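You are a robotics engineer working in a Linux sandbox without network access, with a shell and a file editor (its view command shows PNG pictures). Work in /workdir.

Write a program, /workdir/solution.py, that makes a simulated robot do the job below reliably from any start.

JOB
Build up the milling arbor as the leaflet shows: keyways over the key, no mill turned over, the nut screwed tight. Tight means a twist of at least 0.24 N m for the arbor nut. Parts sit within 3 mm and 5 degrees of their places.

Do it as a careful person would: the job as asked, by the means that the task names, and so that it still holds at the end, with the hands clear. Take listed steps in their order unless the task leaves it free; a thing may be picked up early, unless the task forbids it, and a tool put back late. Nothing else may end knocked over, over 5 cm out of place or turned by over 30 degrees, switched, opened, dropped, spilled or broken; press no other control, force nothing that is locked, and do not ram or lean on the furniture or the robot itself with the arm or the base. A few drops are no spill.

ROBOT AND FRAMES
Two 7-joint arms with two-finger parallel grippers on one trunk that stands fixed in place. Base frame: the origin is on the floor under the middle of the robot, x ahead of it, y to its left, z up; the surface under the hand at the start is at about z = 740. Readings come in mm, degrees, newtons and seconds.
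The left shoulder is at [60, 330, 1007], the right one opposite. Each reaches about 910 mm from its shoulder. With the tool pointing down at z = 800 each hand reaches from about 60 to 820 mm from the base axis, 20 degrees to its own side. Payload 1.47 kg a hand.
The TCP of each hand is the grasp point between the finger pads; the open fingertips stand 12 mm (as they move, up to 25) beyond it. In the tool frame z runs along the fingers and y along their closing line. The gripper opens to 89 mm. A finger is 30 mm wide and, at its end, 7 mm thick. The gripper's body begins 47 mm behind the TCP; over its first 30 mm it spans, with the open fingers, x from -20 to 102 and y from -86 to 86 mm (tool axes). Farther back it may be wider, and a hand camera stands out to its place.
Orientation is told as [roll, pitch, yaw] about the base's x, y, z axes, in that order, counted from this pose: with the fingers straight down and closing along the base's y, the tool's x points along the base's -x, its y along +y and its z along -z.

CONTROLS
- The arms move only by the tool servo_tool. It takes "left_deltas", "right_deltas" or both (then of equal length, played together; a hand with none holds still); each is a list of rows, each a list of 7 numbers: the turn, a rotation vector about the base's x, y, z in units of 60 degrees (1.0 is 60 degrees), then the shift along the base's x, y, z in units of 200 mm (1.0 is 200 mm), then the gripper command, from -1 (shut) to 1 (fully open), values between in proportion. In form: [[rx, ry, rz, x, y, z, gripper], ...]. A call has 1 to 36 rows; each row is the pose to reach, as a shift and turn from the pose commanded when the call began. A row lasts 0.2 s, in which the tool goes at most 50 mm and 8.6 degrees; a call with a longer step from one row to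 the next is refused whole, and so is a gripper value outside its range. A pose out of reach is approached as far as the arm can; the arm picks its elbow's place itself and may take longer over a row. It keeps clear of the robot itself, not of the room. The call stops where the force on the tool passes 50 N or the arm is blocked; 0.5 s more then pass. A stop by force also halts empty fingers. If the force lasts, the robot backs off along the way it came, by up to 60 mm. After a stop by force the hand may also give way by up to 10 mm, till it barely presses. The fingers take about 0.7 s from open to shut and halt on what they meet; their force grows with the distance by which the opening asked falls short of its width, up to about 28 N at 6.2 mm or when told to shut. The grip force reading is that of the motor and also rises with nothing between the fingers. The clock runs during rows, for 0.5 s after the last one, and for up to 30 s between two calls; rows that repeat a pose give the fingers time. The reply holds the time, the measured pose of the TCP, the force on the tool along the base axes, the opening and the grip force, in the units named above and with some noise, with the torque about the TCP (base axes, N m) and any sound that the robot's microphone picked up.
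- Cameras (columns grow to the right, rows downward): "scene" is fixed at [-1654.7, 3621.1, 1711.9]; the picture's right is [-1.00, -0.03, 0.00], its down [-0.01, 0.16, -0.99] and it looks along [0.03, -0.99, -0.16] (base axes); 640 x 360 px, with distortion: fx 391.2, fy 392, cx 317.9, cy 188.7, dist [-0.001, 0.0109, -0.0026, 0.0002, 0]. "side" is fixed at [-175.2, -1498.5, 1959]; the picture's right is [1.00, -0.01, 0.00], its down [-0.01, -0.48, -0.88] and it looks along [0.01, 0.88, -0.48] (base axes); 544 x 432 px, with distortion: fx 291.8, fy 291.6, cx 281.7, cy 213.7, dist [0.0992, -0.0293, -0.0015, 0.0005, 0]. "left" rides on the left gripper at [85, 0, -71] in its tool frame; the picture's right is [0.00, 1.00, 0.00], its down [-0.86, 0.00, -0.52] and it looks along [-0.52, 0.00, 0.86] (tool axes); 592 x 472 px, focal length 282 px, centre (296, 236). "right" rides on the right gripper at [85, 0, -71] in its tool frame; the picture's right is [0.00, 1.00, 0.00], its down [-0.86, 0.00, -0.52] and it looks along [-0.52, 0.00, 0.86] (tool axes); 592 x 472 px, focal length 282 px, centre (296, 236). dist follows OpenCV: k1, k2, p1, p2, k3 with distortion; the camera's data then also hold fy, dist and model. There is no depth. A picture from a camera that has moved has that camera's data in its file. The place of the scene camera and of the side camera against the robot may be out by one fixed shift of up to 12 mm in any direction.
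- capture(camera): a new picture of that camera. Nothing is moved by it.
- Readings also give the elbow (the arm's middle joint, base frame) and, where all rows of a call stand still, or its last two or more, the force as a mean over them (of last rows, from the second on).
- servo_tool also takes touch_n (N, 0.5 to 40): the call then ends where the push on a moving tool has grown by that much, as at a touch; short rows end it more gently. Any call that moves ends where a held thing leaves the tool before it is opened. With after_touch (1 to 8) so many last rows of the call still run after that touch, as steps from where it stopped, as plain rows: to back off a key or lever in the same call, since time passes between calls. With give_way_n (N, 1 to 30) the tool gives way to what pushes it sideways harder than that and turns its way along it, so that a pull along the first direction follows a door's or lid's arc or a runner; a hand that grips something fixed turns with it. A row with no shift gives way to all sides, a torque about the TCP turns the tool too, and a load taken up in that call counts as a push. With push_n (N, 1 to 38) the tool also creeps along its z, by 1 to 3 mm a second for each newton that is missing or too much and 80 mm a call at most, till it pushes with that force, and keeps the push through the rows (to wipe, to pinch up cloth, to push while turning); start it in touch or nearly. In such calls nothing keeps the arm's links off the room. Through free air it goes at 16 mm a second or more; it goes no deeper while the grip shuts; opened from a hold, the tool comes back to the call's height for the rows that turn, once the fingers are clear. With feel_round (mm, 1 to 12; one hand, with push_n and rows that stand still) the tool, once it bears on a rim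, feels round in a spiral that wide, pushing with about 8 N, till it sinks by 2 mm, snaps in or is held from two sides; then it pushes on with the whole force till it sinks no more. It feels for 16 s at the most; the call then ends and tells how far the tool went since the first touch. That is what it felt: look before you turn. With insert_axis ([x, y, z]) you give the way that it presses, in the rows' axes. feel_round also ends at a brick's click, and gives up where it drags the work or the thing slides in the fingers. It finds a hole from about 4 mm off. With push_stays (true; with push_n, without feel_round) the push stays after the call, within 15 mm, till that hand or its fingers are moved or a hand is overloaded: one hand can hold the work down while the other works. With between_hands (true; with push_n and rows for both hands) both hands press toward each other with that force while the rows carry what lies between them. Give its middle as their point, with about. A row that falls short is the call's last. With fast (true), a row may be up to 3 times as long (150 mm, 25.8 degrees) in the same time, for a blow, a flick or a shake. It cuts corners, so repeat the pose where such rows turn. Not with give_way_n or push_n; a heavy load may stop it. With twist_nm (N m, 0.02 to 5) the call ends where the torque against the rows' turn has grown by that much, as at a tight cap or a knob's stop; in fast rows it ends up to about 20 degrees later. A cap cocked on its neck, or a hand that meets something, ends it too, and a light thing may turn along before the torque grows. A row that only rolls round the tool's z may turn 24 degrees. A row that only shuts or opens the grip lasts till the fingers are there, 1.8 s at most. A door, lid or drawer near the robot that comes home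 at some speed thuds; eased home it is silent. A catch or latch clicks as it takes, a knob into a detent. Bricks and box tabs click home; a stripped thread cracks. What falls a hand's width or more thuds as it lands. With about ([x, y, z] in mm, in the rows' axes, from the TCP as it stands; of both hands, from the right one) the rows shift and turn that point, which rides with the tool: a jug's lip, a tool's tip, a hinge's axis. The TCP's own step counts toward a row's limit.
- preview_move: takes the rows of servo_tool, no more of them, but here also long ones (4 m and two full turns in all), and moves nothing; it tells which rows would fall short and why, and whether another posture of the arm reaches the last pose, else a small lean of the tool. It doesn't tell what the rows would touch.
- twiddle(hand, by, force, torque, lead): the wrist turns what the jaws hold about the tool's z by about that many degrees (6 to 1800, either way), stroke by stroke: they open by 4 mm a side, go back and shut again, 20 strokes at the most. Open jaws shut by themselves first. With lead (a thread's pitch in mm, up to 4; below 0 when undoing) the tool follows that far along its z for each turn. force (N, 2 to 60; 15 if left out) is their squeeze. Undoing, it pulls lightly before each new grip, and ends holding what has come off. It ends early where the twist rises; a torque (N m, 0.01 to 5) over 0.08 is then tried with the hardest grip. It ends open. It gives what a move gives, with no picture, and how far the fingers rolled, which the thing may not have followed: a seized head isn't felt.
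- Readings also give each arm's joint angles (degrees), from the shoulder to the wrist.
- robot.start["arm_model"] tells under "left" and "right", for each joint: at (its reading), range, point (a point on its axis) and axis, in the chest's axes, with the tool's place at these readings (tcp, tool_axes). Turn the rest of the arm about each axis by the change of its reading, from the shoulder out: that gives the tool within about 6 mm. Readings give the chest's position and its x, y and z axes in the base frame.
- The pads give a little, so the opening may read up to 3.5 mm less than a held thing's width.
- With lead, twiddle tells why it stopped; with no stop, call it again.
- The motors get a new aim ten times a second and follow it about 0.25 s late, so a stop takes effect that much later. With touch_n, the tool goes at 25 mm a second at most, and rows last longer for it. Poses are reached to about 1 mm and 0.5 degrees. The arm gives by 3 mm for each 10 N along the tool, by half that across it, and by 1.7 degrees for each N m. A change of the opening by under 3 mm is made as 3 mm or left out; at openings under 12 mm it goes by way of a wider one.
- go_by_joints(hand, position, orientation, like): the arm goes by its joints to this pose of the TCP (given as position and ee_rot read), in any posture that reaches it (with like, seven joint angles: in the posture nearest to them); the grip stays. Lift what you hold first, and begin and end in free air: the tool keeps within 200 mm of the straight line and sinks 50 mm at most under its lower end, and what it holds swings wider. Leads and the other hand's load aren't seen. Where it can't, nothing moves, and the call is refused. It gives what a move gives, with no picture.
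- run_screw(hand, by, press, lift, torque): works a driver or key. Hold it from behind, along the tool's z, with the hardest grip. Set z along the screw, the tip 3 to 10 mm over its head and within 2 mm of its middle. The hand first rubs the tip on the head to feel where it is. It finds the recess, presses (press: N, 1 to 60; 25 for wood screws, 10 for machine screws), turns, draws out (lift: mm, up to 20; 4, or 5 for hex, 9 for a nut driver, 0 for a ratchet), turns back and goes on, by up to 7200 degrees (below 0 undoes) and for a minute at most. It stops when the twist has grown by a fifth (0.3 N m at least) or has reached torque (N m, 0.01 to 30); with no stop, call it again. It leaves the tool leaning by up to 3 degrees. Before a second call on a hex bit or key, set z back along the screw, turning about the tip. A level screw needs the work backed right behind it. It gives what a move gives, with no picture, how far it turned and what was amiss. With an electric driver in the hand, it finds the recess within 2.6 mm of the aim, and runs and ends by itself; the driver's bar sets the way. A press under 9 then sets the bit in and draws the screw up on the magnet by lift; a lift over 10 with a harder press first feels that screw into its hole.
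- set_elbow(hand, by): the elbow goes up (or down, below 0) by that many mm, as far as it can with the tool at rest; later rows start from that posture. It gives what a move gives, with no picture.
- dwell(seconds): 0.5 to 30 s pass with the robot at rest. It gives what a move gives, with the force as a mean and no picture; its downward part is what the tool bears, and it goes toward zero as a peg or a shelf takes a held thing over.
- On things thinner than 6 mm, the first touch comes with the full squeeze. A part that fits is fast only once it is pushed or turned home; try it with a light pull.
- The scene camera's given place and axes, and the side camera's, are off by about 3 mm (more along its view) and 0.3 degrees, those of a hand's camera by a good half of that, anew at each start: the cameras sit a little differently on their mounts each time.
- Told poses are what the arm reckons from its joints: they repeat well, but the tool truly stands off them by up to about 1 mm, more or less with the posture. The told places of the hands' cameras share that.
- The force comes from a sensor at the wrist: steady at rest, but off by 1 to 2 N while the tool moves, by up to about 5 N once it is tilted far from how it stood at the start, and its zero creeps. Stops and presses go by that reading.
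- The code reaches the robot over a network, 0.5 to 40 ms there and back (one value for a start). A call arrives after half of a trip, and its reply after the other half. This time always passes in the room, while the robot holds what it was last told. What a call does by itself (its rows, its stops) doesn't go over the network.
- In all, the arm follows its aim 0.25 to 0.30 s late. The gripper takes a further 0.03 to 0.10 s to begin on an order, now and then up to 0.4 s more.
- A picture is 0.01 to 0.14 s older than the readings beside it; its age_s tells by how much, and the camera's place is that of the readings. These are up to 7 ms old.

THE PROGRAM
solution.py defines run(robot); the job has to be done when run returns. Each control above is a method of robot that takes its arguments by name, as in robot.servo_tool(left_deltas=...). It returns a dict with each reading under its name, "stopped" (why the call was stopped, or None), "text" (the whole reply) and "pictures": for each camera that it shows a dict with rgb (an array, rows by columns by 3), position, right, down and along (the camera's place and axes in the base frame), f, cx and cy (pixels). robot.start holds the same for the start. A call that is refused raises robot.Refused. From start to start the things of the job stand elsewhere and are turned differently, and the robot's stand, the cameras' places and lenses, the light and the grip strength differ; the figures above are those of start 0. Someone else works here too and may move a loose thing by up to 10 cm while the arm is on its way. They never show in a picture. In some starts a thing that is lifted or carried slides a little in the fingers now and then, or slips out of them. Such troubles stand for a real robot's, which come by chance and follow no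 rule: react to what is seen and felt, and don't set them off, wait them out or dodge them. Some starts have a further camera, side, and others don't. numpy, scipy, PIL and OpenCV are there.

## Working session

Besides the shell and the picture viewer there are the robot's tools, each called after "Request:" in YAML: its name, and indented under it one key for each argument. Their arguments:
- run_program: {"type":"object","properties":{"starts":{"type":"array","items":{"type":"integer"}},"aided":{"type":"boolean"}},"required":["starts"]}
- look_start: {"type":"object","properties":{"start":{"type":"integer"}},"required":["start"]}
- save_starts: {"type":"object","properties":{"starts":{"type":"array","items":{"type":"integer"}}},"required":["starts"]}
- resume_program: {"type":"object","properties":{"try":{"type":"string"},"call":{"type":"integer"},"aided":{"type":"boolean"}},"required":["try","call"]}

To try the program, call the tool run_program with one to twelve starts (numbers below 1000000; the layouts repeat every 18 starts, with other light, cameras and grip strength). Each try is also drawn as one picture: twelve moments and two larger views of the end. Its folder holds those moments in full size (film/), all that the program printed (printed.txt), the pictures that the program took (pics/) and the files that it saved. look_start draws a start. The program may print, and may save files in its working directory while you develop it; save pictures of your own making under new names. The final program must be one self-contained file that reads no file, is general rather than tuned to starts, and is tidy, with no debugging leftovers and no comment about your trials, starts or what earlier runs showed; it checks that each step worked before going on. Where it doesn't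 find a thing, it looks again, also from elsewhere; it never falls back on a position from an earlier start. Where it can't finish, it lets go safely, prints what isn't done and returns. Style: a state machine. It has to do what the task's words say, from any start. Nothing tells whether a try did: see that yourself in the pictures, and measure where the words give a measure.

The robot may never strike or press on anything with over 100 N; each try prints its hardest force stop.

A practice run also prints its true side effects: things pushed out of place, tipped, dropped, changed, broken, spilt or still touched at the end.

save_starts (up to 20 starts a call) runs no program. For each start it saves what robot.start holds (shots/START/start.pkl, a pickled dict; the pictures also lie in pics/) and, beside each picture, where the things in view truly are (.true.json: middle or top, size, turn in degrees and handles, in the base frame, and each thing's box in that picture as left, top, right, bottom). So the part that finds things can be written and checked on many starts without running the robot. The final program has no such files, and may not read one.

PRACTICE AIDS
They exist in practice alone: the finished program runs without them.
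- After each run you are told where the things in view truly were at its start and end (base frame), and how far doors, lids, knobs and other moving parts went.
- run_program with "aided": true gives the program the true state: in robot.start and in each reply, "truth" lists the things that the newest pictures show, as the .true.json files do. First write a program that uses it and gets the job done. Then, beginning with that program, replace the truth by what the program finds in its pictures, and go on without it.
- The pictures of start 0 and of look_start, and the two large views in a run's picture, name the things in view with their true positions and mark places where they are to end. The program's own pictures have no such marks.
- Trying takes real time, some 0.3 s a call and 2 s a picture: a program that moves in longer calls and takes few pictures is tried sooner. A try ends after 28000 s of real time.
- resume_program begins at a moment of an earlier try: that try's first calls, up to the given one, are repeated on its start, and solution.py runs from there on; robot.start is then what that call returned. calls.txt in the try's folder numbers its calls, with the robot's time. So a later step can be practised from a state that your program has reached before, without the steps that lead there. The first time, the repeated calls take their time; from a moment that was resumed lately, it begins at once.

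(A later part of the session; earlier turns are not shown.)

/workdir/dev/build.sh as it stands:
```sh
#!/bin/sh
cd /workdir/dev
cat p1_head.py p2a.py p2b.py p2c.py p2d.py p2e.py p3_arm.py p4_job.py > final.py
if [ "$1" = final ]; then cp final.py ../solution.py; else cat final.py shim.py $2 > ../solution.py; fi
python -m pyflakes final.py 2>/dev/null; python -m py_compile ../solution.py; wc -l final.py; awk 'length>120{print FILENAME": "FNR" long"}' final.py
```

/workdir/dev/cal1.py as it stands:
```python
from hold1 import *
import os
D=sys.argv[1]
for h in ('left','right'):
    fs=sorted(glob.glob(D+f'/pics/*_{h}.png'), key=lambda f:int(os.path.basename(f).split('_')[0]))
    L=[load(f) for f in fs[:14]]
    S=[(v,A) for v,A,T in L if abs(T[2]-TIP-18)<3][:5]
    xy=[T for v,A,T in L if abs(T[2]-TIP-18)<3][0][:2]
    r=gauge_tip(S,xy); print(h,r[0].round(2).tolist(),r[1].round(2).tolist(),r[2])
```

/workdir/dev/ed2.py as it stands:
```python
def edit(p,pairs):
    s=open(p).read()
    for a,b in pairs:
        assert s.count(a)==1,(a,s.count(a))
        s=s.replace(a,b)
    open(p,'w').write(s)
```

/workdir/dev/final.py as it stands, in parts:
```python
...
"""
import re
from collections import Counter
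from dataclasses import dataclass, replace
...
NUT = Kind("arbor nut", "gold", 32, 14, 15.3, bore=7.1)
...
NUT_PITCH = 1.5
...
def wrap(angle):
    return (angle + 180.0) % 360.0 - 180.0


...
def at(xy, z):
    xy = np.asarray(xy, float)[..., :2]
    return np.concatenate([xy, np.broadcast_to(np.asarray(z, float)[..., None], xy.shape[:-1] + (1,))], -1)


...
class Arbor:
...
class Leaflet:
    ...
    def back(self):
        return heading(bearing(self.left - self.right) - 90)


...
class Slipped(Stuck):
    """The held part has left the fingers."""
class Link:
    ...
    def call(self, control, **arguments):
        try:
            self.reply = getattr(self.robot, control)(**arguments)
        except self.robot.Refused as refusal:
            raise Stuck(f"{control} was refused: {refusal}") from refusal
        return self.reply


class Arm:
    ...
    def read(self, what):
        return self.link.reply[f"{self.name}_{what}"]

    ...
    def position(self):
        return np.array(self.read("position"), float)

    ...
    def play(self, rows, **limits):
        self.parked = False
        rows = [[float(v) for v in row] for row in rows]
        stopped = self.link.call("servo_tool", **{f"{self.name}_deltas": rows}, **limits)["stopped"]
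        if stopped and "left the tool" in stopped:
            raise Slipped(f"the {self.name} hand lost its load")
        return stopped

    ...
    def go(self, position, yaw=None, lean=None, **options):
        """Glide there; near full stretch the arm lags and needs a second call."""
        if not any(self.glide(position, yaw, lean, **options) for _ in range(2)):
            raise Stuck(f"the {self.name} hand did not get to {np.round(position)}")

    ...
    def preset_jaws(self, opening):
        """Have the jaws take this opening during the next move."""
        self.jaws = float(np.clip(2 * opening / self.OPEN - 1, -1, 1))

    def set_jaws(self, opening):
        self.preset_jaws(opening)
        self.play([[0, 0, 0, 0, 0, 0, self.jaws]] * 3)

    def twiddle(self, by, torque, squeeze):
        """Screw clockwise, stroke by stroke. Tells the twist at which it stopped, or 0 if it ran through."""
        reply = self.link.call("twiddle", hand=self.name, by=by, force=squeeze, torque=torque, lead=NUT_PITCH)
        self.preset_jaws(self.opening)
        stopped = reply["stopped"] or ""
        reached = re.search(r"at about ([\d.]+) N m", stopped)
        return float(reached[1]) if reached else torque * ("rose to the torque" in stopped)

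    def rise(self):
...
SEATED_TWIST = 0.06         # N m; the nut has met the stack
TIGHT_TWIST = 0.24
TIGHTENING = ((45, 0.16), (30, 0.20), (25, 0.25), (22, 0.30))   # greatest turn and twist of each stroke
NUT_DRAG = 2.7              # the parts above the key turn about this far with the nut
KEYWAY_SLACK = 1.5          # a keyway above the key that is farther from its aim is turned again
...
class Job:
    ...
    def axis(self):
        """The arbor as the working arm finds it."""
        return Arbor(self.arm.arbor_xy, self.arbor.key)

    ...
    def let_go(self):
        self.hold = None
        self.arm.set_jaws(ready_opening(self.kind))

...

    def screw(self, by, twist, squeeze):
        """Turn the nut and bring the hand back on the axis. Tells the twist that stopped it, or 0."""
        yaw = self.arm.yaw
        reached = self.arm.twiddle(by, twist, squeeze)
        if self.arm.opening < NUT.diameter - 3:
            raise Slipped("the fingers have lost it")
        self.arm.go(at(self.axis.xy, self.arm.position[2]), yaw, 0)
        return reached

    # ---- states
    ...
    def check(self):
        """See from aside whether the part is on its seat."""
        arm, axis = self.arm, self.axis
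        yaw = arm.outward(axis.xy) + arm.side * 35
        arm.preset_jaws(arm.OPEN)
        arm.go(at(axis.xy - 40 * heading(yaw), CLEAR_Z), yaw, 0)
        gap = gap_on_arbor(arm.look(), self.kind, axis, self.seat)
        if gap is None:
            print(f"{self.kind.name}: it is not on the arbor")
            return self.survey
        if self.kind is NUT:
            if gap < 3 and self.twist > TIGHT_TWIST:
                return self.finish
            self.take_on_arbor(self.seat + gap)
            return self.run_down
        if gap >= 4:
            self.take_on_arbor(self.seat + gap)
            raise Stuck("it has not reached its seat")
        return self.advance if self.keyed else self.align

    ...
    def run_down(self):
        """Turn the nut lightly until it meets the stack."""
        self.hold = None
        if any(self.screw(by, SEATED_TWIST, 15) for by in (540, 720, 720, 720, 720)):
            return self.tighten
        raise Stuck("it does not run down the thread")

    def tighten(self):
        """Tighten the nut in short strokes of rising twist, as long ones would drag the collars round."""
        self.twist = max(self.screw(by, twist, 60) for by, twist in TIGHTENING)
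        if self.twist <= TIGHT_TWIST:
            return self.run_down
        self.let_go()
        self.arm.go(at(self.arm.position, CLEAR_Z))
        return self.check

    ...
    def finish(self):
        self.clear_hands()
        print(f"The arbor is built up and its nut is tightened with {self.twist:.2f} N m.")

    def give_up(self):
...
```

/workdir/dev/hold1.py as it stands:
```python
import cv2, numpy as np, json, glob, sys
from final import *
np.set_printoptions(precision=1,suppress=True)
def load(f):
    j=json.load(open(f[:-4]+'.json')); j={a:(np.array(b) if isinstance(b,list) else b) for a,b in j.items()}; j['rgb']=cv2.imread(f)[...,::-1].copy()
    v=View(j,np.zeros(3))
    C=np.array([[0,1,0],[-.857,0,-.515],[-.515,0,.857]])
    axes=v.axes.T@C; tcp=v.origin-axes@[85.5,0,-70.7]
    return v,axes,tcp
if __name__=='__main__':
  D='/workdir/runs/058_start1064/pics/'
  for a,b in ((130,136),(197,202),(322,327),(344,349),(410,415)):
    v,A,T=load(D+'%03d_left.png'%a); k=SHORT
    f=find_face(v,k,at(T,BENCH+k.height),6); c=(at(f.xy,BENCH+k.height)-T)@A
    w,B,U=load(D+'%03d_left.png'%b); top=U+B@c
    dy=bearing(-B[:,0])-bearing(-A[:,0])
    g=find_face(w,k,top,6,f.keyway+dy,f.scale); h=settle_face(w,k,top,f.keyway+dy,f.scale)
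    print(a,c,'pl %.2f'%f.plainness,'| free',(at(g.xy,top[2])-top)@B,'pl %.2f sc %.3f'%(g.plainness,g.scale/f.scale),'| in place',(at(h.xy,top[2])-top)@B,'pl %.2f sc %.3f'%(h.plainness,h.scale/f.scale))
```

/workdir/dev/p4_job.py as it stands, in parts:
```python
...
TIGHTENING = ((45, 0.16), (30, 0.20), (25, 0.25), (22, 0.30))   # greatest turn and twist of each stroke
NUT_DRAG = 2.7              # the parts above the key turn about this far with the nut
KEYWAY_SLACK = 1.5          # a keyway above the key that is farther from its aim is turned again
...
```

```bash
cd /workdir; awk 'NR>1{printf "%s:%s%.0f ", $1, substr($4,1,2), $2-p} {p=$2}' runs/067_start1086/calls.txt | tr ' ' '\n' | tail -75 | tr '\n' ' '; echo; for d in runs/067_* runs/060_* runs/058_* runs/054_*; do echo -n "${d##*t}:$(grep -c twiddle $d/calls.txt) "; done; cd dev; python cal1.py ../runs/067_start1086
```

```text
356:se2 357:se1 358:se1 359:ca0 360:se2 361:se3 362:se2 363:se2 364:ca0 365:se1 366:se2 367:se6 368:se3 369:tw34 370:se5 371:se2 372:tw48 373:se5 374:se2 375:tw53 376:se3 377:tw15 378:se2 379:tw13 380:se1 381:tw15 382:se2 383:tw6 384:se2 385:tw12 386:se1 387:tw13 388:se1 389:tw16 390:se2 391:tw6 392:se2 393:tw6 394:se2 395:tw12 396:se1 397:tw13 398:se1 399:tw13 400:se1 401:tw6 402:se2 403:tw6 404:se2 405:tw12 406:se1 407:tw13 408:se1 409:tw6 410:se2 411:tw6 412:se2 413:tw6 414:se2 415:tw12 416:se1 417:tw13 418:se1 419:tw13 420:se1 421:tw15 422:se2 423:tw13 424:se1 425:se1 426:se1 427:se5 428:ca0 429:se1 430:go2 
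1084:7 1085:7 1086:27 1087:7 1088:7 1089:8 1090:7 1091:7 1092:7 1093:7 1094:7 1095:7 1072:8 1073:8 1074:8 1075:8 1076:8 1077:8 1078:8 1079:8 1080:14 1081:8 1082:8 1083:8 1060:8 1061:8 1062:8 1063:8 1064:0 1065:8 1066:8 1067:8 1068:8 1069:8 1070:12 1071:8 1048:8 1049:8 1050:8 1051:8 1052:8 1053:8 1054:8 1055:0 1056:13 1057:8 1058:8 1059:8 left [589.62, 150.31] [-2.87, -0.75, -2.43] 0.66624516Traceback (most recent call last):
  File "/workdir/dev/cal1.py", line 8, in <module>
    xy=[T for v,A,T in L if abs(T[2]-TIP-18)<3][0][:2]
       ~~~~~~~~~~~~~~~~~~~~~~~~~~~~~~~~~~~~~~~~^^^
IndexError: list index out of range
```

```bash
cd /workdir; cp solution.py dev/old/final_067.py; cat > dev/peek3.py <<'EOF'

def run(robot):
    s = robot.start
    h = min(('left', 'right'), key=lambda h: s[h + '_position'][2])
    J = Job(robot); J.done = 11
    arm = J.arm = next(a for a in J.arms if a.name == h); arm.arbor_xy = np.array([589.62, 150.31]); J.arbor = Arbor(arm.arbor_xy, 180.0)
    def show(tag):
        r = J.link.reply
        t = [(t['yaw']) for t in robot.capture(camera=h)['truth'] if t['centre'][2] > 915]
        print(tag, r[h + '_position'], r[h + '_ee_rot'][2], r[h + '_force'], r[h + '_finger_force'], r[h + '_gripper_width'], t)
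    arm.preset_jaws(arm.opening); show('open'); yaw = arm.yaw
    for by, tw in TIGHTENING: show((tw, J.screw(by, tw, 60)))
    for z in (959, 955, 951, 947, 963):
        arm.set_jaws(46); arm.go(at(arm.arbor_xy, z), yaw, 0); arm.set_jaws(0); T = []
        for i in range(4):
            arm.play([[0, 0, -2 / 60, 0, 0, 0, -1], [0, 0, -4 / 60, 0, 0, 0, -1]]); T.append(arm.read('wrist_torque')[2])
        for i in range(3):
            J.link.call('dwell', seconds=0.5); T.append(arm.read('wrist_torque')[2])
        show(T)
EOF
cd dev; cat final.py peek3.py > ../solution.py
```

```text
(no output)
```

Request:
resume_program:
  try: "067_start1086"
  call: 376
  aided: true

```text
start 1086: the program ran to its end; ended at 952 s after 68 calls; force stops 0; side effects: ga nut is still touched; picture: runs/068_start1086/film.png
truly, at the start (base frame, mm): long collar middle [687.0, 107.0, 748.0], turned 86.0 degrees; side mill middle [680.0, -123.0, 745.0], turned 87.0 degrees; short collar middle [701.0, 258.0, 744.0], turned -55.0 degrees; slab mill middle [570.0, -133.0, 750.0], turned 100.0 degrees; short collar middle [657.0, 315.0, 744.0], turned -100.0 degrees; side mill middle [604.0, -1.0, 745.0], turned -5.0 degrees; long collar middle [594.0, 425.0, 748.0], turned 89.0 degrees; angle mill middle [566.0, 253.0, 745.0], turned 115.0 degrees; short collar middle [492.0, 491.0, 744.0], turned -123.0 degrees; running bush middle [379.0, -94.0, 751.0], turned 133.0 degrees; long collar middle [429.0, 274.0, 748.0], turned 139.0 degrees; arbor nut middle [437.0, 547.0, 747.0], turned 155.0 degrees
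truly, at the end (base frame, mm): long collar middle [590.0, 150.0, 926.0], turned -97.0 degrees; side mill middle [590.0, 150.0, 855.0], turned -91.0 degrees; slab mill middle [590.0, 150.0, 831.0], turned -90.0 degrees; side mill middle [590.0, 150.0, 807.0], turned -90.0 degrees; angle mill middle [590.0, 150.0, 881.0], turned -93.0 degrees; running bush middle [590.0, 150.0, 907.0], turned -95.0 degrees; arbor nut middle [590.0, 150.0, 941.0], turned -23.0 degrees; leaflet middle [862.0, 140.0, 873.0], turned -94.0 degrees; cover nut middle [570.0, -530.0, 747.0], turned 90.0 degrees; wear plate middle [560.0, -660.0, 759.0], turned -90.0 degrees; cover nut middle [640.0, -530.0, 747.0], turned 90.0 degrees; plate rest middle [560.0, -660.0, 748.0], turned -90.0 degrees
open [589.9, 150.0, 959.2] 161.1 [0.5, -0.8, -1.5] 0.1 47.5 [-88.0, 25.0]
(0.16, 0.16) [589.0, 150.3, 958.9] 160.7 [0.6, -0.7, -1.4] 0.1 47.5 [-88.0, 3.0]
(0.2, 0.2) [589.1, 150.5, 958.7] 160.7 [0.6, -0.8, -1.4] 0.0 47.5 [-88.0, -6.0]
(0.25, 0.25) [589.2, 150.3, 958.7] 160.5 [0.4, -0.5, -1.3] 0.1 47.5 [-89.0, -13.0]
(0.3, 0.3) [589.3, 150.3, 958.5] 160.5 [0.3, -0.9, -1.4] 0.1 47.5 [-89.0, -13.0]
[0.22, 0.22, 0.24, 0.3, 0.11, 0.2, 0.1] [589.5, 150.3, 958.7] 145.2 [0.3, -1.2, -1.5] 28.1 31.7 [-92.0, -17.0]
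[0.23, 0.25, 0.25, 0.27, 0.06, 0.26, 0.06] [590.4, 149.8, 954.9] 145.1 [0.2, -3.3, -1.5] 27.6 31.7 [-94.0, -19.0]
[0.22, 0.22, 0.25, 0.26, 0.18, 0.23, 0.0] [589.0, 150.7, 951.9] 145.1 [-0.1, -1.1, -1.2] 27.8 31.7 [-95.0, -21.0]
[0.22, 0.34, 0.26, 0.28, 0.04, 0.23, -0.03] [590.1, 149.9, 946.3] 145.2 [-0.4, -0.9, -1.0] 28.2 31.7 [-96.0, -22.0]
[0.23, 0.3, 0.26, 0.24, 0.03, -0.02, 0.07] [589.3, 150.4, 963.0] 145.3 [0.3, -0.5, -1.3] 28.3 31.9 [-97.0, -23.0]
```

```bash
cd /workdir; cat > dev/peek3.py <<'EOF'

def run(robot):
    s = robot.start
    h = min(('left', 'right'), key=lambda h: s[h + '_position'][2])
    J = Job(robot); J.done = 11
    arm = J.arm = next(a for a in J.arms if a.name == h); arm.arbor_xy = np.array([589.62, 150.31]); J.arbor = Arbor(arm.arbor_xy, 180.0)
    def show(tag):
        r = J.link.reply
        t = [(t['yaw']) for t in robot.capture(camera=h)['truth'] if t['centre'][2] > 915]
        print(tag, r[h + '_ee_rot'][2], r[h + '_force'], r[h + '_wrist_torque'][2], (r['stopped'] or '')[:16], t)
    arm.preset_jaws(arm.opening); show('open'); yaw = arm.yaw; z = arm.position[2]
    for n, step, tw in ((3, 23, 0.5), (1, 23, 0.5), (1, 23, 0.4), (1, 23, 0.35), (2, 8, 0.35), (2, 8, 0.3)):
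        arm.set_jaws(46); arm.go(at(arm.arbor_xy, z), yaw, 0); arm.set_jaws(0); zero = arm.read('wrist_torque')[2]
        arm.play([[0, 0, -step * (i + 1) / 60, 0, 0, 0, -1] for i in range(n)], twist_nm=tw)
        show((n, step, tw, zero))
EOF
cd dev; cat final.py peek3.py > ../solution.py
```

```text
(no output)
```

Request:
resume_program:
  try: "067_start1086"
  call: 376
  aided: true

```text
start 1086: the program ran to its end; ended at 869 s after 31 calls; force stops 0; side effects: ga nut is still touched; picture: runs/069_start1086/film.png
truly, at the start (base frame, mm): long collar middle [687.0, 107.0, 748.0], turned 86.0 degrees; side mill middle [680.0, -123.0, 745.0], turned 87.0 degrees; short collar middle [701.0, 258.0, 744.0], turned -55.0 degrees; slab mill middle [570.0, -133.0, 750.0], turned 100.0 degrees; short collar middle [657.0, 315.0, 744.0], turned -100.0 degrees; side mill middle [604.0, -1.0, 745.0], turned -5.0 degrees; long collar middle [594.0, 425.0, 748.0], turned 89.0 degrees; angle mill middle [566.0, 253.0, 745.0], turned 115.0 degrees; short collar middle [492.0, 491.0, 744.0], turned -123.0 degrees; running bush middle [379.0, -94.0, 751.0], turned 133.0 degrees; long collar middle [429.0, 274.0, 748.0], turned 139.0 degrees; arbor nut middle [437.0, 547.0, 747.0], turned 155.0 degrees
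truly, at the end (base frame, mm): long collar middle [590.0, 150.0, 926.0], turned -90.0 degrees; side mill middle [590.0, 150.0, 855.0], turned -90.0 degrees; slab mill middle [590.0, 150.0, 831.0], turned -90.0 degrees; side mill middle [590.0, 150.0, 807.0], turned -90.0 degrees; angle mill middle [590.0, 150.0, 881.0], turned -92.0 degrees; running bush middle [590.0, 150.0, 907.0], turned -90.0 degrees; arbor nut middle [590.0, 150.0, 941.0], turned -22.0 degrees; leaflet middle [862.0, 140.0, 873.0], turned -94.0 degrees; cover nut middle [570.0, -530.0, 747.0], turned 90.0 degrees; wear plate middle [560.0, -660.0, 759.0], turned -90.0 degrees; cover nut middle [640.0, -530.0, 747.0], turned 90.0 degrees; plate rest middle [560.0, -660.0, 748.0], turned -90.0 degrees
open 161.1 [0.5, -0.8, -1.5] -0.01  [-88.0, 25.0]
(3, 23, 0.5, -0.03) 92.2 [1.8, -0.3, -1.3] 0.21  [-89.0, -20.0]
(1, 23, 0.5, -0.12) 138.4 [0.0, -0.8, -1.2] 0.2  [-89.0, -20.0]
(1, 23, 0.4, 0.16) 138.6 [0.5, -0.9, -1.2] 0.24  [-89.0, -21.0]
(1, 23, 0.35, 0.08) 138.4 [0.7, 0.1, -1.2] 0.23  [-90.0, -21.0]
(2, 8, 0.35, 0.06) 145.7 [0.2, -0.5, -1.0] 0.25  [-90.0, -22.0]
(2, 8, 0.3, 0.02) 157.0 [0.7, -0.5, -1.2] -0.15 stopped in row 2 [-90.0, -22.0]
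```

```bash
cd /workdir/dev; cat > e_nut3.py <<'EOF'
from ed2 import edit
edit('p3_arm.py', [
('''    def twiddle(self, by, torque, squeeze):
        """Screw clockwise, stroke by stroke. Tells the twist at which it stopped, or 0 if it ran through."""
        reply = self.link.call("twiddle", hand=self.name, by=by, force=squeeze, torque=torque, lead=NUT_PITCH)
        self.preset_jaws(self.opening)
        stopped = reply["stopped"] or ""
        reached = re.search(r"at about ([\\d.]+) N m", stopped)
        return float(reached[1]) if reached else torque * ("rose to the torque" in stopped)
''', '''    def twiddle(self, by, twist):
        """Screw clockwise, stroke by stroke. Tells whether it was stopped early."""
        stopped = self.link.call("twiddle", hand=self.name, by=by, force=15, torque=twist, lead=NUT_PITCH)["stopped"]
        self.preset_jaws(self.opening)
        return bool(stopped)

    def roll(self, by, step, twist):
        """Turn clockwise in one stroke. Tells whether this twist stopped it."""
        rows = [[0, 0, -turn / 60, 0, 0, 0, self.jaws] for turn in range(step, by + 1, step)]
        return "torque" in (self.play(rows, twist_nm=twist) or "")
''')])
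edit('p1_head.py', [("import re\n", "")])
edit('p4_job.py', [
('''TIGHTENING = ((45, 0.16), (30, 0.20), (25, 0.25), (22, 0.30))   # greatest turn and twist of each stroke
''', '''GREATEST_TWIST = 0.6
PROOF_TWISTS = (0.28, 0.26, TIGHT_TWIST, 0.15)
'''),
('''    def screw(self, by, twist, squeeze):
        """Turn the nut and bring the hand back on the axis. Tells the twist that stopped it, or 0."""
        yaw = self.arm.yaw
        reached = self.arm.twiddle(by, twist, squeeze)
        if self.arm.opening < NUT.diameter - 3:
            raise Slipped("the fingers have lost it")
        self.arm.go(at(self.axis.xy, self.arm.position[2]), yaw, 0)
        return reached
''', '''    def spin(self, by):
        """Turn the nut lightly and bring the hand back on the axis. Tells whether the nut has met the stack."""
        arm, yaw = self.arm, self.arm.yaw
        seated = arm.twiddle(by, SEATED_TWIST)
        if arm.opening < NUT.diameter - 3:
            raise Slipped("the fingers have lost it")
        arm.go(at(self.axis.xy, arm.position[2]), yaw, 0)
        return seated

    def wring(self, by, step, twist):
        """Turn the nut with the hardest grip and bring the hand back. Tells whether the nut withstood this twist."""
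        arm, yaw = self.arm, self.arm.yaw
        arm.set_jaws(0)
        if not self.gripping:
            raise Slipped("the fingers have lost it")
        withstood = arm.roll(by, step, twist)
        self.let_go()
        arm.go(at(self.axis.xy, arm.position[2]), yaw, 0)
        return withstood
'''),
('''            if gap < 3 and self.twist > TIGHT_TWIST:
''', '''            if gap < 3 and self.twist:
'''),
('''any(self.screw(by, SEATED_TWIST, 15) for by''', '''any(self.spin(by) for by'''),
('''        """Tighten the nut in short strokes of rising twist, as long ones would drag the collars round."""
        self.twist = max(self.screw(by, twist, 60) for by, twist in TIGHTENING)
        if self.twist <= TIGHT_TWIST:
            return self.run_down
        self.let_go()
''', '''        """Turn the nut briskly until the fingers slide on it, as a lasting twist would drag the collars round."""
        self.wring(92, 23, GREATEST_TWIST)
        return self.prove

    def prove(self):
        """Find by short strokes what twist the nut withstands."""
        self.twist = next((twist for twist in PROOF_TWISTS if self.wring(16, 8, twist)), 0.0)
        if not self.twist:
            return self.run_down
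'''),
('''        print(f"The arbor is built up and its nut is tightened with {self.twist:.2f} N m.")
''', '''        print(f"The arbor is built up and its nut withstands {self.twist:.2f} N m.")
        if self.twist < TIGHT_TWIST:
            print("Not done: the fingers slide on the nut before it is tight.")
''')])
EOF
python e_nut3.py; sh build.sh dev; grep -n "re\.\(search\|match\)" final.py; cat > peek3.py <<'EOF'

def run(robot):
    s = robot.start
    h = min(('left', 'right'), key=lambda h: s[h + '_position'][2])
    J = Job(robot); J.done = 11
    arm = J.arm = next(a for a in J.arms if a.name == h); arm.arbor_xy = arm.position[:2]; J.arbor = Arbor(arm.arbor_xy, 180.0)
    def show(tag):
        t = [(t['yaw']) for t in sorted(robot.capture(camera=h)['truth'], key=lambda t: t['centre'][2]) if t['centre'][2] > 878]
        print(tag, t)
    arm.preset_jaws(arm.opening); show('open')
    roll = arm.roll
    def spy(*a):
        y = arm.yaw; r = roll(*a); print(a, r, round(wrap(arm.yaw - y), 1), arm.read('wrist_torque')[2], end=' | '); return r
    arm.roll = spy
    J.tighten(); show('tightened'); J.prove(); show(('proved', J.twist))
    for off in (1.5, 4):
        try: arm.play([[23 * np.sin(np.radians(off)) / 60, 0, 23 * np.cos(np.radians(off)) / 60, 0, 0, 0, arm.jaws]]); print(off, 'ok')
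        except Stuck as e: print(off, str(e)[:100])
EOF
cat final.py peek3.py > ../solution.py; for r in 1084 1091 1095; do grep twiddle ../runs/067_start$r/calls.txt | tr '\n' ' '; echo; done
```

```text
1575 final.py
507 922.1 s twiddle 509 976.1 s twiddle 511 1029.9 s twiddle 513 1047.2 s twiddle 515 1062.3 s twiddle 517 1076.9 s twiddle 519 1084.2 s twiddle 
392 754.6 s twiddle 394 811.6 s twiddle 396 864.6 s twiddle 398 881.9 s twiddle 400 897.1 s twiddle 402 911.5 s twiddle 404 927.4 s twiddle 
424 812.2 s twiddle 426 868.2 s twiddle 428 924.2 s twiddle 430 942.0 s twiddle 432 956.3 s twiddle 434 971.0 s twiddle 436 986.9 s twiddle 
```

Request:
resume_program:
  try: "067_start1086"
  call: 376
  aided: true

```text
start 1086: the program ran to its end; ended at 852 s after 14 calls; force stops 0; side effects: none; picture: runs/070_start1086/film.png
truly, at the start (base frame, mm): long collar middle [687.0, 107.0, 748.0], turned 86.0 degrees; side mill middle [680.0, -123.0, 745.0], turned 87.0 degrees; short collar middle [701.0, 258.0, 744.0], turned -55.0 degrees; slab mill middle [570.0, -133.0, 750.0], turned 100.0 degrees; short collar middle [657.0, 315.0, 744.0], turned -100.0 degrees; side mill middle [604.0, -1.0, 745.0], turned -5.0 degrees; long collar middle [594.0, 425.0, 748.0], turned 89.0 degrees; angle mill middle [566.0, 253.0, 745.0], turned 115.0 degrees; short collar middle [492.0, 491.0, 744.0], turned -123.0 degrees; running bush middle [379.0, -94.0, 751.0], turned 133.0 degrees; long collar middle [429.0, 274.0, 748.0], turned 139.0 degrees; arbor nut middle [437.0, 547.0, 747.0], turned 155.0 degrees
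truly, at the end (base frame, mm): long collar middle [590.0, 150.0, 926.0], turned -89.0 degrees; side mill middle [590.0, 150.0, 855.0], turned -90.0 degrees; slab mill middle [590.0, 150.0, 831.0], turned -90.0 degrees; side mill middle [590.0, 150.0, 807.0], turned -90.0 degrees; angle mill middle [590.0, 150.0, 881.0], turned -91.0 degrees; running bush middle [590.0, 150.0, 907.0], turned -88.0 degrees; arbor nut middle [590.0, 150.0, 941.0], turned -19.0 degrees; leaflet middle [862.0, 140.0, 873.0], turned -94.0 degrees; cover nut middle [570.0, -530.0, 747.0], turned 90.0 degrees; wear plate middle [560.0, -660.0, 759.0], turned -90.0 degrees; cover nut middle [640.0, -530.0, 747.0], turned 90.0 degrees; plate rest middle [560.0, -660.0, 748.0], turned -90.0 degrees
open [-90.0, -88.0, -88.0, 25.0]
(92, 23, 0.6) False -91.8 0.21 | tightened [-91.0, -88.0, -89.0, -19.0]
(16, 8, 0.28) True -3.3 -0.17 | ('proved', 0.28) [-91.0, -88.0, -89.0, -19.0]
1.5 ok
4 ok
```

Request:
resume_program:
  try: "067_start1091"
  call: 397
  aided: true

```text
start 1091: the program ran to its end; ended at 883 s after 14 calls; force stops 0; side effects: none; picture: runs/071_start1091/film.png
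truly, at the start (base frame, mm): long collar middle [686.0, 9.0, 748.0], turned -53.0 degrees; side mill middle [766.0, -61.0, 745.0], turned -63.0 degrees; short collar middle [587.0, 460.0, 744.0], turned 24.0 degrees; slab mill middle [629.0, -174.0, 750.0], turned -69.0 degrees; short collar middle [692.0, 351.0, 744.0], turned 123.0 degrees; side mill middle [559.0, -304.0, 745.0], turned -26.0 degrees; long collar middle [562.0, 151.0, 748.0], turned -125.0 degrees; angle mill middle [613.0, -8.0, 745.0], turned -8.0 degrees; short collar middle [600.0, 297.0, 744.0], turned 107.0 degrees; running bush middle [405.0, -88.0, 751.0], turned 160.0 degrees; long collar middle [628.0, 230.0, 748.0], turned -139.0 degrees; arbor nut middle [597.0, 370.0, 747.0], turned -88.0 degrees
truly, at the end (base frame, mm): side mill middle [640.0, 100.0, 855.0], turned -89.0 degrees; slab mill middle [640.0, 100.0, 831.0], turned -89.0 degrees; side mill middle [640.0, 100.0, 807.0], turned -89.0 degrees; long collar middle [640.0, 100.0, 926.0], turned -90.0 degrees; angle mill middle [640.0, 100.0, 881.0], turned -91.0 degrees; running bush middle [640.0, 100.0, 907.0], turned -89.0 degrees; arbor nut middle [640.0, 100.0, 941.0], turned 80.0 degrees; leaflet middle [939.0, 53.0, 873.0], turned -86.0 degrees; cover nut middle [620.0, -580.0, 747.0], turned 90.0 degrees
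open [-90.0, -87.0, -88.0, -89.0, 144.0]
(92, 23, 0.6) False -91.6 0.2 | tightened [-91.0, -87.0, -89.0, -90.0, 80.0]
(16, 8, 0.28) True -2.8 -0.2 | ('proved', 0.28) [-91.0, -87.0, -89.0, -90.0, 80.0]
1.5 ok
4 ok
```

Request:
resume_program:
  try: "067_start1095"
  call: 429
  aided: true

```text
start 1095: the program ran to its end; ended at 942 s after 14 calls; force stops 0; side effects: none; picture: runs/072_start1095/film.png
truly, at the start (base frame, mm): long collar middle [357.0, 216.0, 748.0], turned -130.0 degrees; side mill middle [437.0, 176.0, 745.0], turned 3.0 degrees; short collar middle [465.0, 43.0, 744.0], turned 1.0 degrees; slab mill middle [668.0, 37.0, 750.0], turned 88.0 degrees; short collar middle [585.0, 367.0, 744.0], turned -93.0 degrees; side mill middle [702.0, -45.0, 745.0], turned -28.0 degrees; long collar middle [587.0, 118.0, 748.0], turned -157.0 degrees; angle mill middle [418.0, -86.0, 745.0], turned -29.0 degrees; short collar middle [587.0, -147.0, 744.0], turned 71.0 degrees; running bush middle [639.0, -351.0, 751.0], turned -26.0 degrees; long collar middle [641.0, 148.0, 748.0], turned 103.0 degrees; arbor nut middle [728.0, 64.0, 747.0], turned -49.0 degrees
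truly, at the end (base frame, mm): long collar middle [590.0, 0.0, 926.0], turned -89.0 degrees; side mill middle [590.0, 0.0, 807.0], turned -90.0 degrees; slab mill middle [590.0, 0.0, 831.0], turned -92.0 degrees; side mill middle [590.0, 0.0, 855.0], turned -89.0 degrees; angle mill middle [590.0, 0.0, 881.0], turned -89.0 degrees; running bush middle [590.0, 0.0, 907.0], turned -88.0 degrees; arbor nut middle [590.0, 0.0, 941.0], turned 161.0 degrees; leaflet middle [882.0, 82.0, 873.0], turned -88.0 degrees
open [-89.0, -86.0, -87.0, -88.0, -139.0]
(92, 23, 0.6) False -91.7 0.22 | tightened [-89.0, -87.0, -88.0, -89.0, 161.0]
(16, 8, 0.28) True -2.5 -0.18 | ('proved', 0.28) [-89.0, -87.0, -88.0, -89.0, 161.0]
1.5 ok
4 ok
```

```bash
cd /workdir/dev; python - <<'EOF'
from ed2 import edit
edit('p4_job.py', [("self.wring(92, 23,", "self.wring(138, 23,"), ("NUT_DRAG = 2.7 ", "NUT_DRAG = 1.6 ")])
EOF
sh build.sh final; md5sum ../solution.py
```

```text
1575 final.py
af8382f9bd6221243acfcf6a45f54521  ../solution.py
```

Request:
run_program:
  starts: [1096,1097,1098,1099,1100,1101,1102,1103,1104,1105,1106,1107]

```text
start 1096: the program ran to its end; ended at 971 s after 456 calls; force stops 0; side effects: none; picture: runs/073_start1096/film.png
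truly, at the start (base frame, mm): long collar middle [669.0, 93.0, 748.0], turned -130.0 degrees; side mill middle [459.0, 74.0, 745.0], turned 93.0 degrees; short collar middle [752.0, 246.0, 744.0], turned -46.0 degrees; slab mill middle [569.0, 23.0, 750.0], turned 88.0 degrees; short collar middle [615.0, 419.0, 744.0], turned -96.0 degrees; side mill middle [653.0, -132.0, 745.0], turned 7.0 degrees; long collar middle [675.0, 176.0, 748.0], turned -85.0 degrees; angle mill middle [749.0, 132.0, 745.0], turned -60.0 degrees; short collar middle [457.0, 251.0, 744.0], turned 47.0 degrees; running bush middle [684.0, -240.0, 751.0], turned 31.0 degrees; long collar middle [638.0, 306.0, 748.0], turned -149.0 degrees; arbor nut middle [460.0, 376.0, 747.0], turned 23.0 degrees
truly, at the end (base frame, mm): side mill middle [590.0, 150.0, 807.0], turned -90.0 degrees; slab mill middle [590.0, 150.0, 831.0], turned -90.0 degrees; side mill middle [590.0, 150.0, 855.0], turned -90.0 degrees; long collar middle [590.0, 150.0, 926.0], turned -89.0 degrees; angle mill middle [590.0, 150.0, 881.0], turned -91.0 degrees; running bush middle [590.0, 150.0, 907.0], turned -90.0 degrees; arbor nut middle [590.0, 150.0, 941.0], turned -169.0 degrees; cover nut middle [570.0, -530.0, 747.0], turned 90.0 degrees; wear plate middle [560.0, -660.0, 759.0], turned -90.0 degrees; cover nut middle [640.0, -530.0, 747.0], turned 90.0 degrees; plate rest middle [560.0, -660.0, 748.0], turned -90.0 degrees
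The arbor is built up and its nut withstands 0.28 N m.

start 1097: the program ran to its end; ended at 1046 s after 491 calls; force stops 0; side effects: none; picture: runs/073_start1097/film.png
truly, at the start (base frame, mm): long collar middle [537.0, 103.0, 748.0], turned 119.0 degrees; side mill middle [644.0, 37.0, 745.0], turned -159.0 degrees; short collar middle [790.0, -47.0, 744.0], turned 155.0 degrees; slab mill middle [520.0, -126.0, 750.0], turned 125.0 degrees; short collar middle [704.0, -38.0, 744.0], turned -31.0 degrees; side mill middle [761.0, -262.0, 745.0], turned -134.0 degrees; long collar middle [596.0, 301.0, 748.0], turned -117.0 degrees; angle mill middle [499.0, -357.0, 745.0], turned 92.0 degrees; short collar middle [516.0, -14.0, 744.0], turned 18.0 degrees; running bush middle [593.0, -227.0, 751.0], turned -3.0 degrees; long collar middle [666.0, 111.0, 748.0], turned -150.0 degrees; arbor nut middle [485.0, 121.0, 747.0], turned 89.0 degrees
truly, at the end (base frame, mm): side mill middle [640.0, -100.0, 807.0], turned -90.0 degrees; slab mill middle [640.0, -100.0, 831.0], turned -91.0 degrees; side mill middle [640.0, -100.0, 855.0], turned -90.0 degrees; long collar middle [640.0, -99.0, 926.0], turned -89.0 degrees; angle mill middle [640.0, -100.0, 881.0], turned -90.0 degrees; running bush middle [640.0, -100.0, 907.0], turned -89.0 degrees; arbor nut middle [640.0, -100.0, 941.0], turned -61.0 degrees
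slab mill: it is not where it was seen
short collar: the fingers have no room beside it
The arbor is built up and its nut withstands 0.28 N m.

start 1098: the program ran to its end; ended at 1063 s after 505 calls; force stops 0; side effects: none; picture: runs/073_start1098/film.png
truly, at the start (base frame, mm): long collar middle [701.0, 177.0, 748.0], turned 25.0 degrees; side mill middle [718.0, -254.0, 745.0], turned -160.0 degrees; short collar middle [436.0, 153.0, 744.0], turned 65.0 degrees; slab mill middle [446.0, -62.0, 750.0], turned 153.0 degrees; short collar middle [498.0, 34.0, 744.0], turned -45.0 degrees; side mill middle [731.0, -168.0, 745.0], turned 152.0 degrees; long collar middle [507.0, 94.0, 748.0], turned -115.0 degrees; angle mill middle [652.0, -143.0, 745.0], turned -175.0 degrees; short collar middle [723.0, 7.0, 744.0], turned -46.0 degrees; running bush middle [645.0, -421.0, 751.0], turned -14.0 degrees; long collar middle [771.0, 322.0, 748.0], turned -4.0 degrees; arbor nut middle [602.0, 192.0, 747.0], turned -124.0 degrees
truly, at the end (base frame, mm): long collar middle [590.0, 0.0, 926.0], turned -91.0 degrees; side mill middle [590.0, 0.0, 807.0], turned -90.0 degrees; slab mill middle [590.0, 0.0, 831.0], turned -89.0 degrees; side mill middle [590.0, 0.0, 855.0], turned -90.0 degrees; angle mill middle [590.0, 0.0, 881.0], turned -91.0 degrees; short collar middle [590.0, 0.0, 891.0], turned -88.0 degrees; running bush middle [590.0, 0.0, 907.0], turned -90.0 degrees; arbor nut middle [590.0, 0.0, 941.0], turned 67.0 degrees
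slab mill: the left hand lost its load
side mill: the right hand lost its load
arbor nut: the left hand lost its load
The arbor is built up and its nut withstands 0.28 N m.

start 1099: the program ran to its end; ended at 947 s after 456 calls; force stops 0; side effects: none; picture: runs/073_start1099/film.png
truly, at the start (base frame, mm): long collar middle [416.0, 366.0, 748.0], turned -177.0 degrees; side mill middle [661.0, 299.0, 745.0], turned 5.0 degrees; short collar middle [673.0, 152.0, 744.0], turned 144.0 degrees; slab mill middle [554.0, -4.0, 750.0], turned 71.0 degrees; short collar middle [745.0, 490.0, 744.0], turned -146.0 degrees; side mill middle [723.0, 64.0, 745.0], turned -137.0 degrees; long collar middle [734.0, 369.0, 748.0], turned 96.0 degrees; angle mill middle [462.0, 210.0, 745.0], turned 37.0 degrees; short collar middle [555.0, 270.0, 744.0], turned 25.0 degrees; running bush middle [647.0, 49.0, 751.0], turned 76.0 degrees; long collar middle [642.0, 447.0, 748.0], turned 102.0 degrees; arbor nut middle [470.0, 485.0, 747.0], turned -131.0 degrees
truly, at the end (base frame, mm): side mill middle [590.0, 150.0, 807.0], turned -89.0 degrees; slab mill middle [590.0, 150.0, 831.0], turned -90.0 degrees; side mill middle [590.0, 150.0, 855.0], turned -91.0 degrees; long collar middle [590.0, 150.0, 926.0], turned -91.0 degrees; angle mill middle [590.0, 150.0, 881.0], turned -92.0 degrees; running bush middle [590.0, 150.0, 907.0], turned -92.0 degrees; arbor nut middle [590.0, 150.0, 941.0], turned 42.0 degrees; cover nut middle [570.0, -530.0, 747.0], turned 90.0 degrees; wear plate middle [560.0, -660.0, 759.0], turned -90.0 degrees; cover nut middle [640.0, -530.0, 747.0], turned 90.0 degrees; plate rest middle [560.0,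 -660.0, 748.0], turned -90.0 degrees
long collar: it is not where it was seen
long collar: it does not show plainly in the fingers
The arbor is built up and its nut withstands 0.15 N m.
Not done: the fingers slide on the nut before it is tight.

start 1100: the program ran to its end; ended at 1006 s after 482 calls; force stops 0; side effects: none; picture: runs/073_start1100/film.png
truly, at the start (base frame, mm): long collar middle [707.0, 312.0, 748.0], turned 37.0 degrees; side mill middle [714.0, -60.0, 745.0], turned 100.0 degrees; short collar middle [482.0, 69.0, 744.0], turned -128.0 degrees; slab mill middle [449.0, -3.0, 750.0], turned 52.0 degrees; short collar middle [386.0, 48.0, 744.0], turned 143.0 degrees; side mill middle [694.0, -401.0, 745.0], turned -85.0 degrees; long collar middle [714.0, 126.0, 748.0], turned 0.0 degrees; angle mill middle [516.0, -120.0, 745.0], turned -150.0 degrees; short collar middle [780.0, 256.0, 744.0], turned -17.0 degrees; running bush middle [545.0, -411.0, 751.0], turned -23.0 degrees; long collar middle [489.0, 352.0, 748.0], turned 96.0 degrees; arbor nut middle [622.0, 186.0, 747.0], turned -147.0 degrees
truly, at the end (base frame, mm): side mill middle [590.0, 0.0, 855.0], turned -91.0 degrees; slab mill middle [590.0, 0.0, 831.0], turned -89.0 degrees; side mill middle [590.0, 0.0, 807.0], turned -92.0 degrees; long collar middle [590.0, 0.0, 926.0], turned -89.0 degrees; angle mill middle [590.0, 0.0, 881.0], turned -90.0 degrees; short collar middle [590.0, 0.0, 891.0], turned -91.0 degrees; running bush middle [590.0, 0.0, 907.0], turned -90.0 degrees; arbor nut middle [590.0, 0.0, 941.0], turned 19.0 degrees
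long collar: the left hand lost its load
angle mill: the left hand lost its load
short collar: the left hand lost its load
The arbor is built up and its nut withstands 0.28 N m.

start 1101: the program ran to its end; ended at 939 s after 413 calls; force stops 0; side effects: none; picture: runs/073_start1101/film.png
truly, at the start (base frame, mm): long collar middle [455.0, -117.0, 748.0], turned 117.0 degrees; side mill middle [768.0, -408.0, 745.0], turned 84.0 degrees; short collar middle [738.0, 166.0, 744.0], turned -20.0 degrees; slab mill middle [591.0, -330.0, 750.0], turned 48.0 degrees; short collar middle [544.0, 223.0, 744.0], turned -20.0 degrees; side mill middle [431.0, -366.0, 745.0], turned 50.0 degrees; long collar middle [544.0, 292.0, 748.0], turned 110.0 degrees; angle mill middle [487.0, -238.0, 745.0], turned 92.0 degrees; short collar middle [708.0, -60.0, 744.0], turned 151.0 degrees; running bush middle [611.0, -227.0, 751.0], turned 160.0 degrees; long collar middle [452.0, 91.0, 748.0], turned -94.0 degrees; arbor nut middle [671.0, 303.0, 747.0], turned -65.0 degrees
truly, at the end (base frame, mm): side mill middle [590.0, -50.0, 855.0], turned -89.0 degrees; short collar middle [590.0, -50.0, 891.0], turned -91.0 degrees; slab mill middle [590.0, -50.0, 831.0], turned -90.0 degrees; side mill middle [590.0, -50.0, 807.0], turned -90.0 degrees; long collar middle [590.0, -50.0, 926.0], turned -87.0 degrees; angle mill middle [590.0, -50.0, 881.0], turned -91.0 degrees; running bush middle [590.0, -50.0, 907.0], turned -89.0 degrees; arbor nut middle [590.0, -50.0, 941.0], turned 90.0 degrees
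The arbor is built up and its nut withstands 0.28 N m.

start 1102: the program ran to its end; ended at 953 s after 436 calls; force stops 0; side effects: none; picture: runs/073_start1102/film.png
truly, at the start (base frame, mm): long collar middle [739.0, -255.0, 748.0], turned 141.0 degrees; side mill middle [506.0, -374.0, 745.0], turned -138.0 degrees; short collar middle [634.0, -98.0, 744.0], turned 133.0 degrees; slab mill middle [675.0, -277.0, 750.0], turned 165.0 degrees; short collar middle [745.0, -159.0, 744.0], turned -116.0 degrees; side mill middle [577.0, -544.0, 745.0], turned -42.0 degrees; long collar middle [620.0, 165.0, 748.0], turned 99.0 degrees; angle mill middle [758.0, -470.0, 745.0], turned 168.0 degrees; short collar middle [511.0, 113.0, 744.0], turned 174.0 degrees; running bush middle [689.0, -347.0, 751.0], turned 55.0 degrees; long collar middle [455.0, 77.0, 748.0], turned -24.0 degrees; arbor nut middle [662.0, 44.0, 747.0], turned 27.0 degrees
truly, at the end (base frame, mm): side mill middle [590.0, -250.0, 807.0], turned -90.0 degrees; slab mill middle [590.0, -250.0, 831.0], turned -90.0 degrees; side mill middle [590.0, -250.0, 855.0], turned -92.0 degrees; long collar middle [590.0, -250.0, 926.0], turned -89.0 degrees; angle mill middle [590.0, -250.0, 881.0], turned -91.0 degrees; running bush middle [590.0, -250.0, 907.0], turned -90.0 degrees; arbor nut middle [590.0, -250.0, 941.0], turned -139.0 degrees
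short collar: it is not where it was seen
The arbor is built up and its nut withstands 0.28 N m.

start 1103: the program ran to its end; ended at 1587 s after 769 calls; force stops 0; side effects: none; picture: runs/073_start1103/film.png
truly, at the start (base frame, mm): long collar middle [494.0, 417.0, 748.0], turned 16.0 degrees; side mill middle [519.0, 14.0, 745.0], turned 9.0 degrees; short collar middle [520.0, 135.0, 744.0], turned 82.0 degrees; slab mill middle [494.0, -213.0, 750.0], turned 81.0 degrees; short collar middle [757.0, 94.0, 744.0], turned -113.0 degrees; side mill middle [734.0, -82.0, 745.0], turned -151.0 degrees; long collar middle [703.0, 237.0, 748.0], turned -35.0 degrees; angle mill middle [489.0, -102.0, 745.0], turned -136.0 degrees; short collar middle [731.0, 163.0, 744.0], turned -49.0 degrees; running bush middle [656.0, -202.0, 751.0], turned 102.0 degrees; long collar middle [509.0, 206.0, 748.0], turned -29.0 degrees; arbor nut middle [707.0, 308.0, 747.0], turned -2.0 degrees
truly, at the end (base frame, mm): long collar middle [640.0, 0.0, 926.0], turned -90.0 degrees; side mill middle [640.0, 0.0, 807.0], turned -91.0 degrees; slab mill middle [640.0, 0.0, 831.0], turned -90.0 degrees; short collar middle [640.0, 0.0, 891.0], turned -89.0 degrees; side mill middle [640.0, 0.0, 855.0], turned -91.0 degrees; angle mill middle [640.0, 0.0, 881.0], turned -91.0 degrees; running bush middle [640.0, 0.0, 907.0], turned -89.0 degrees; arbor nut middle [640.0, 0.0, 941.0], turned -176.0 degrees
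side mill: the right hand lost its load
side mill: the right hand lost its load
running bush: the right hand lost its load
running bush: it does not lie flat
running bush: it does not lie flat
running bush: it does not lie flat
running bush: it does not lie flat
running bush: it does not lie flat
running bush: it does not lie flat
running bush: it does not lie flat
running bush: it does not lie flat
running bush: it does not lie flat
arbor nut: the left hand lost its load
The arbor is built up and its nut withstands 0.26 N m.

start 1104: the program ran to its end; ended at 1203 s after 597 calls; force stops 0; side effects: none; picture: runs/073_start1104/film.png
truly, at the start (base frame, mm): long collar middle [687.0, 107.0, 748.0], turned 86.0 degrees; side mill middle [680.0, -123.0, 745.0], turned 87.0 degrees; short collar middle [701.0, 258.0, 744.0], turned -55.0 degrees; slab mill middle [570.0, -133.0, 750.0], turned 100.0 degrees; short collar middle [657.0, 315.0, 744.0], turned -100.0 degrees; side mill middle [604.0, -1.0, 745.0], turned -5.0 degrees; long collar middle [594.0, 425.0, 748.0], turned 89.0 degrees; angle mill middle [566.0, 253.0, 745.0], turned 115.0 degrees; short collar middle [492.0, 491.0, 744.0], turned -123.0 degrees; running bush middle [379.0, -94.0, 751.0], turned 133.0 degrees; long collar middle [429.0, 274.0, 748.0], turned 139.0 degrees; arbor nut middle [437.0, 547.0, 747.0], turned 155.0 degrees
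truly, at the end (base frame, mm): long collar middle [590.0, 150.0, 926.0], turned -91.0 degrees; side mill middle [590.0, 150.0, 855.0], turned -91.0 degrees; short collar middle [590.0, 150.0, 891.0], turned -90.0 degrees; slab mill middle [590.0, 150.0, 831.0], turned -92.0 degrees; side mill middle [590.0, 150.0, 807.0], turned -88.0 degrees; angle mill middle [590.0, 150.0, 881.0], turned -91.0 degrees; running bush middle [590.0, 150.0, 907.0], turned -90.0 degrees; arbor nut middle [590.0, 150.0, 941.0], turned -7.0 degrees; cover nut middle [570.0, -530.0, 747.0], turned 90.0 degrees; wear plate middle [560.0, -660.0, 759.0], turned -90.0 degrees; cover nut middle [640.0, -530.0, 747.0], turned 90.0 degrees; plate rest middle [560.0, -660.0, 748.0], turned -90.0 degrees
long collar: the left hand lost its load
long collar: the left hand lost its load
long collar: the left hand lost its load
side mill: the left hand lost its load
short collar: it does not pass the shaft's shoulder
side mill: the right hand lost its load
arbor nut: the left hand lost its load
The arbor is built up and its nut withstands 0.26 N m.

start 1105: the program ran to its end; ended at 1054 s after 492 calls; force stops 0; side effects: none; picture: runs/073_start1105/film.png
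truly, at the start (base frame, mm): long collar middle [719.0, 228.0, 748.0], turned -154.0 degrees; side mill middle [769.0, 55.0, 745.0], turned 87.0 degrees; short collar middle [788.0, 439.0, 744.0], turned -121.0 degrees; slab mill middle [619.0, -218.0, 750.0], turned 153.0 degrees; short collar middle [567.0, 288.0, 744.0], turned 4.0 degrees; side mill middle [603.0, -23.0, 745.0], turned 108.0 degrees; long collar middle [600.0, 342.0, 748.0], turned 169.0 degrees; angle mill middle [501.0, -76.0, 745.0], turned 86.0 degrees; short collar middle [637.0, 259.0, 744.0], turned -1.0 degrees; running bush middle [759.0, -91.0, 751.0], turned 145.0 degrees; long collar middle [694.0, 298.0, 748.0], turned -138.0 degrees; arbor nut middle [679.0, 431.0, 747.0], turned -154.0 degrees
truly, at the end (base frame, mm): side mill middle [640.0, 100.0, 855.0], turned -90.0 degrees; slab mill middle [640.0, 100.0, 831.0], turned -90.0 degrees; side mill middle [640.0, 100.0, 807.0], turned -92.0 degrees; long collar middle [640.0, 100.0, 926.0], turned -89.0 degrees; angle mill middle [640.0, 100.0, 881.0], turned -92.0 degrees; running bush middle [640.0, 100.0, 907.0], turned -90.0 degrees; arbor nut middle [640.0, 100.0, 941.0], turned 20.0 degrees; cover nut middle [620.0, -580.0, 747.0], turned 90.0 degrees
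long collar: the left hand lost its load
short collar: it is not where it was seen
short collar: it does not show plainly in the fingers
The arbor is built up and its nut withstands 0.28 N m.

start 1106: the program ran to its end; ended at 866 s after 398 calls; force stops 0; side effects: none; picture: runs/073_start1106/film.png
truly, at the start (base frame, mm): long collar middle [553.0, -49.0, 748.0], turned 132.0 degrees; side mill middle [617.0, -255.0, 745.0], turned 57.0 degrees; short collar middle [605.0, 199.0, 744.0], turned 38.0 degrees; slab mill middle [729.0, 30.0, 750.0], turned -88.0 degrees; short collar middle [520.0, 298.0, 744.0], turned 67.0 degrees; side mill middle [716.0, -91.0, 745.0], turned 101.0 degrees; long collar middle [653.0, -46.0, 748.0], turned -105.0 degrees; angle mill middle [500.0, 109.0, 745.0], turned -35.0 degrees; short collar middle [695.0, 153.0, 744.0], turned -137.0 degrees; running bush middle [564.0, -125.0, 751.0], turned -15.0 degrees; long collar middle [684.0, 240.0, 748.0], turned -116.0 degrees; arbor nut middle [565.0, 384.0, 747.0], turned 64.0 degrees
truly, at the end (base frame, mm): long collar middle [590.0, 50.0, 926.0], turned -88.0 degrees; side mill middle [590.0, 50.0, 855.0], turned -92.0 degrees; slab mill middle [590.0, 50.0, 831.0], turned -90.0 degrees; short collar middle [590.0, 50.0, 891.0], turned -88.0 degrees; side mill middle [590.0, 50.0, 807.0], turned -92.0 degrees; angle mill middle [590.0, 50.0, 881.0], turned -90.0 degrees; running bush middle [590.0, 50.0, 907.0], turned -88.0 degrees; arbor nut middle [590.0, 50.0, 941.0], turned -128.0 degrees; cover nut middle [570.0, -630.0, 747.0], turned 90.0 degrees
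The arbor is built up and its nut withstands 0.28 N m.

start 1107: the program ran to its end; ended at 883 s after 407 calls; force stops 0; side effects: none; picture: runs/073_start1107/film.png
truly, at the start (base frame, mm): long collar middle [605.0, 176.0, 748.0], turned 138.0 degrees; side mill middle [457.0, -96.0, 745.0], turned -141.0 degrees; short collar middle [638.0, 394.0, 744.0], turned -154.0 degrees; slab mill middle [747.0, -144.0, 750.0], turned -96.0 degrees; short collar middle [505.0, 115.0, 744.0], turned 60.0 degrees; side mill middle [436.0, 65.0, 745.0], turned 114.0 degrees; long collar middle [464.0, 386.0, 748.0], turned 163.0 degrees; angle mill middle [610.0, -90.0, 745.0], turned -88.0 degrees; short collar middle [664.0, 217.0, 744.0], turned 57.0 degrees; running bush middle [520.0, -297.0, 751.0], turned 85.0 degrees; long collar middle [676.0, 100.0, 748.0], turned -146.0 degrees; arbor nut middle [594.0, 289.0, 747.0], turned -39.0 degrees
truly, at the end (base frame, mm): side mill middle [590.0, 50.0, 855.0], turned -91.0 degrees; slab mill middle [590.0, 50.0, 831.0], turned -93.0 degrees; side mill middle [590.0, 50.0, 807.0], turned -89.0 degrees; angle mill middle [590.0, 50.0, 881.0], turned -89.0 degrees; running bush middle [590.0, 50.0, 907.0], turned -90.0 degrees; long collar middle [590.0, 50.0, 926.0], turned -91.0 degrees; arbor nut middle [590.0, 50.0, 941.0], turned 125.0 degrees; cover nut middle [570.0, -630.0, 747.0], turned 90.0 degrees
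short collar: it is not where it was seen
The arbor is built up and its nut withstands 0.15 N m.
Not done: the fingers slide on the nut before it is tight.
```

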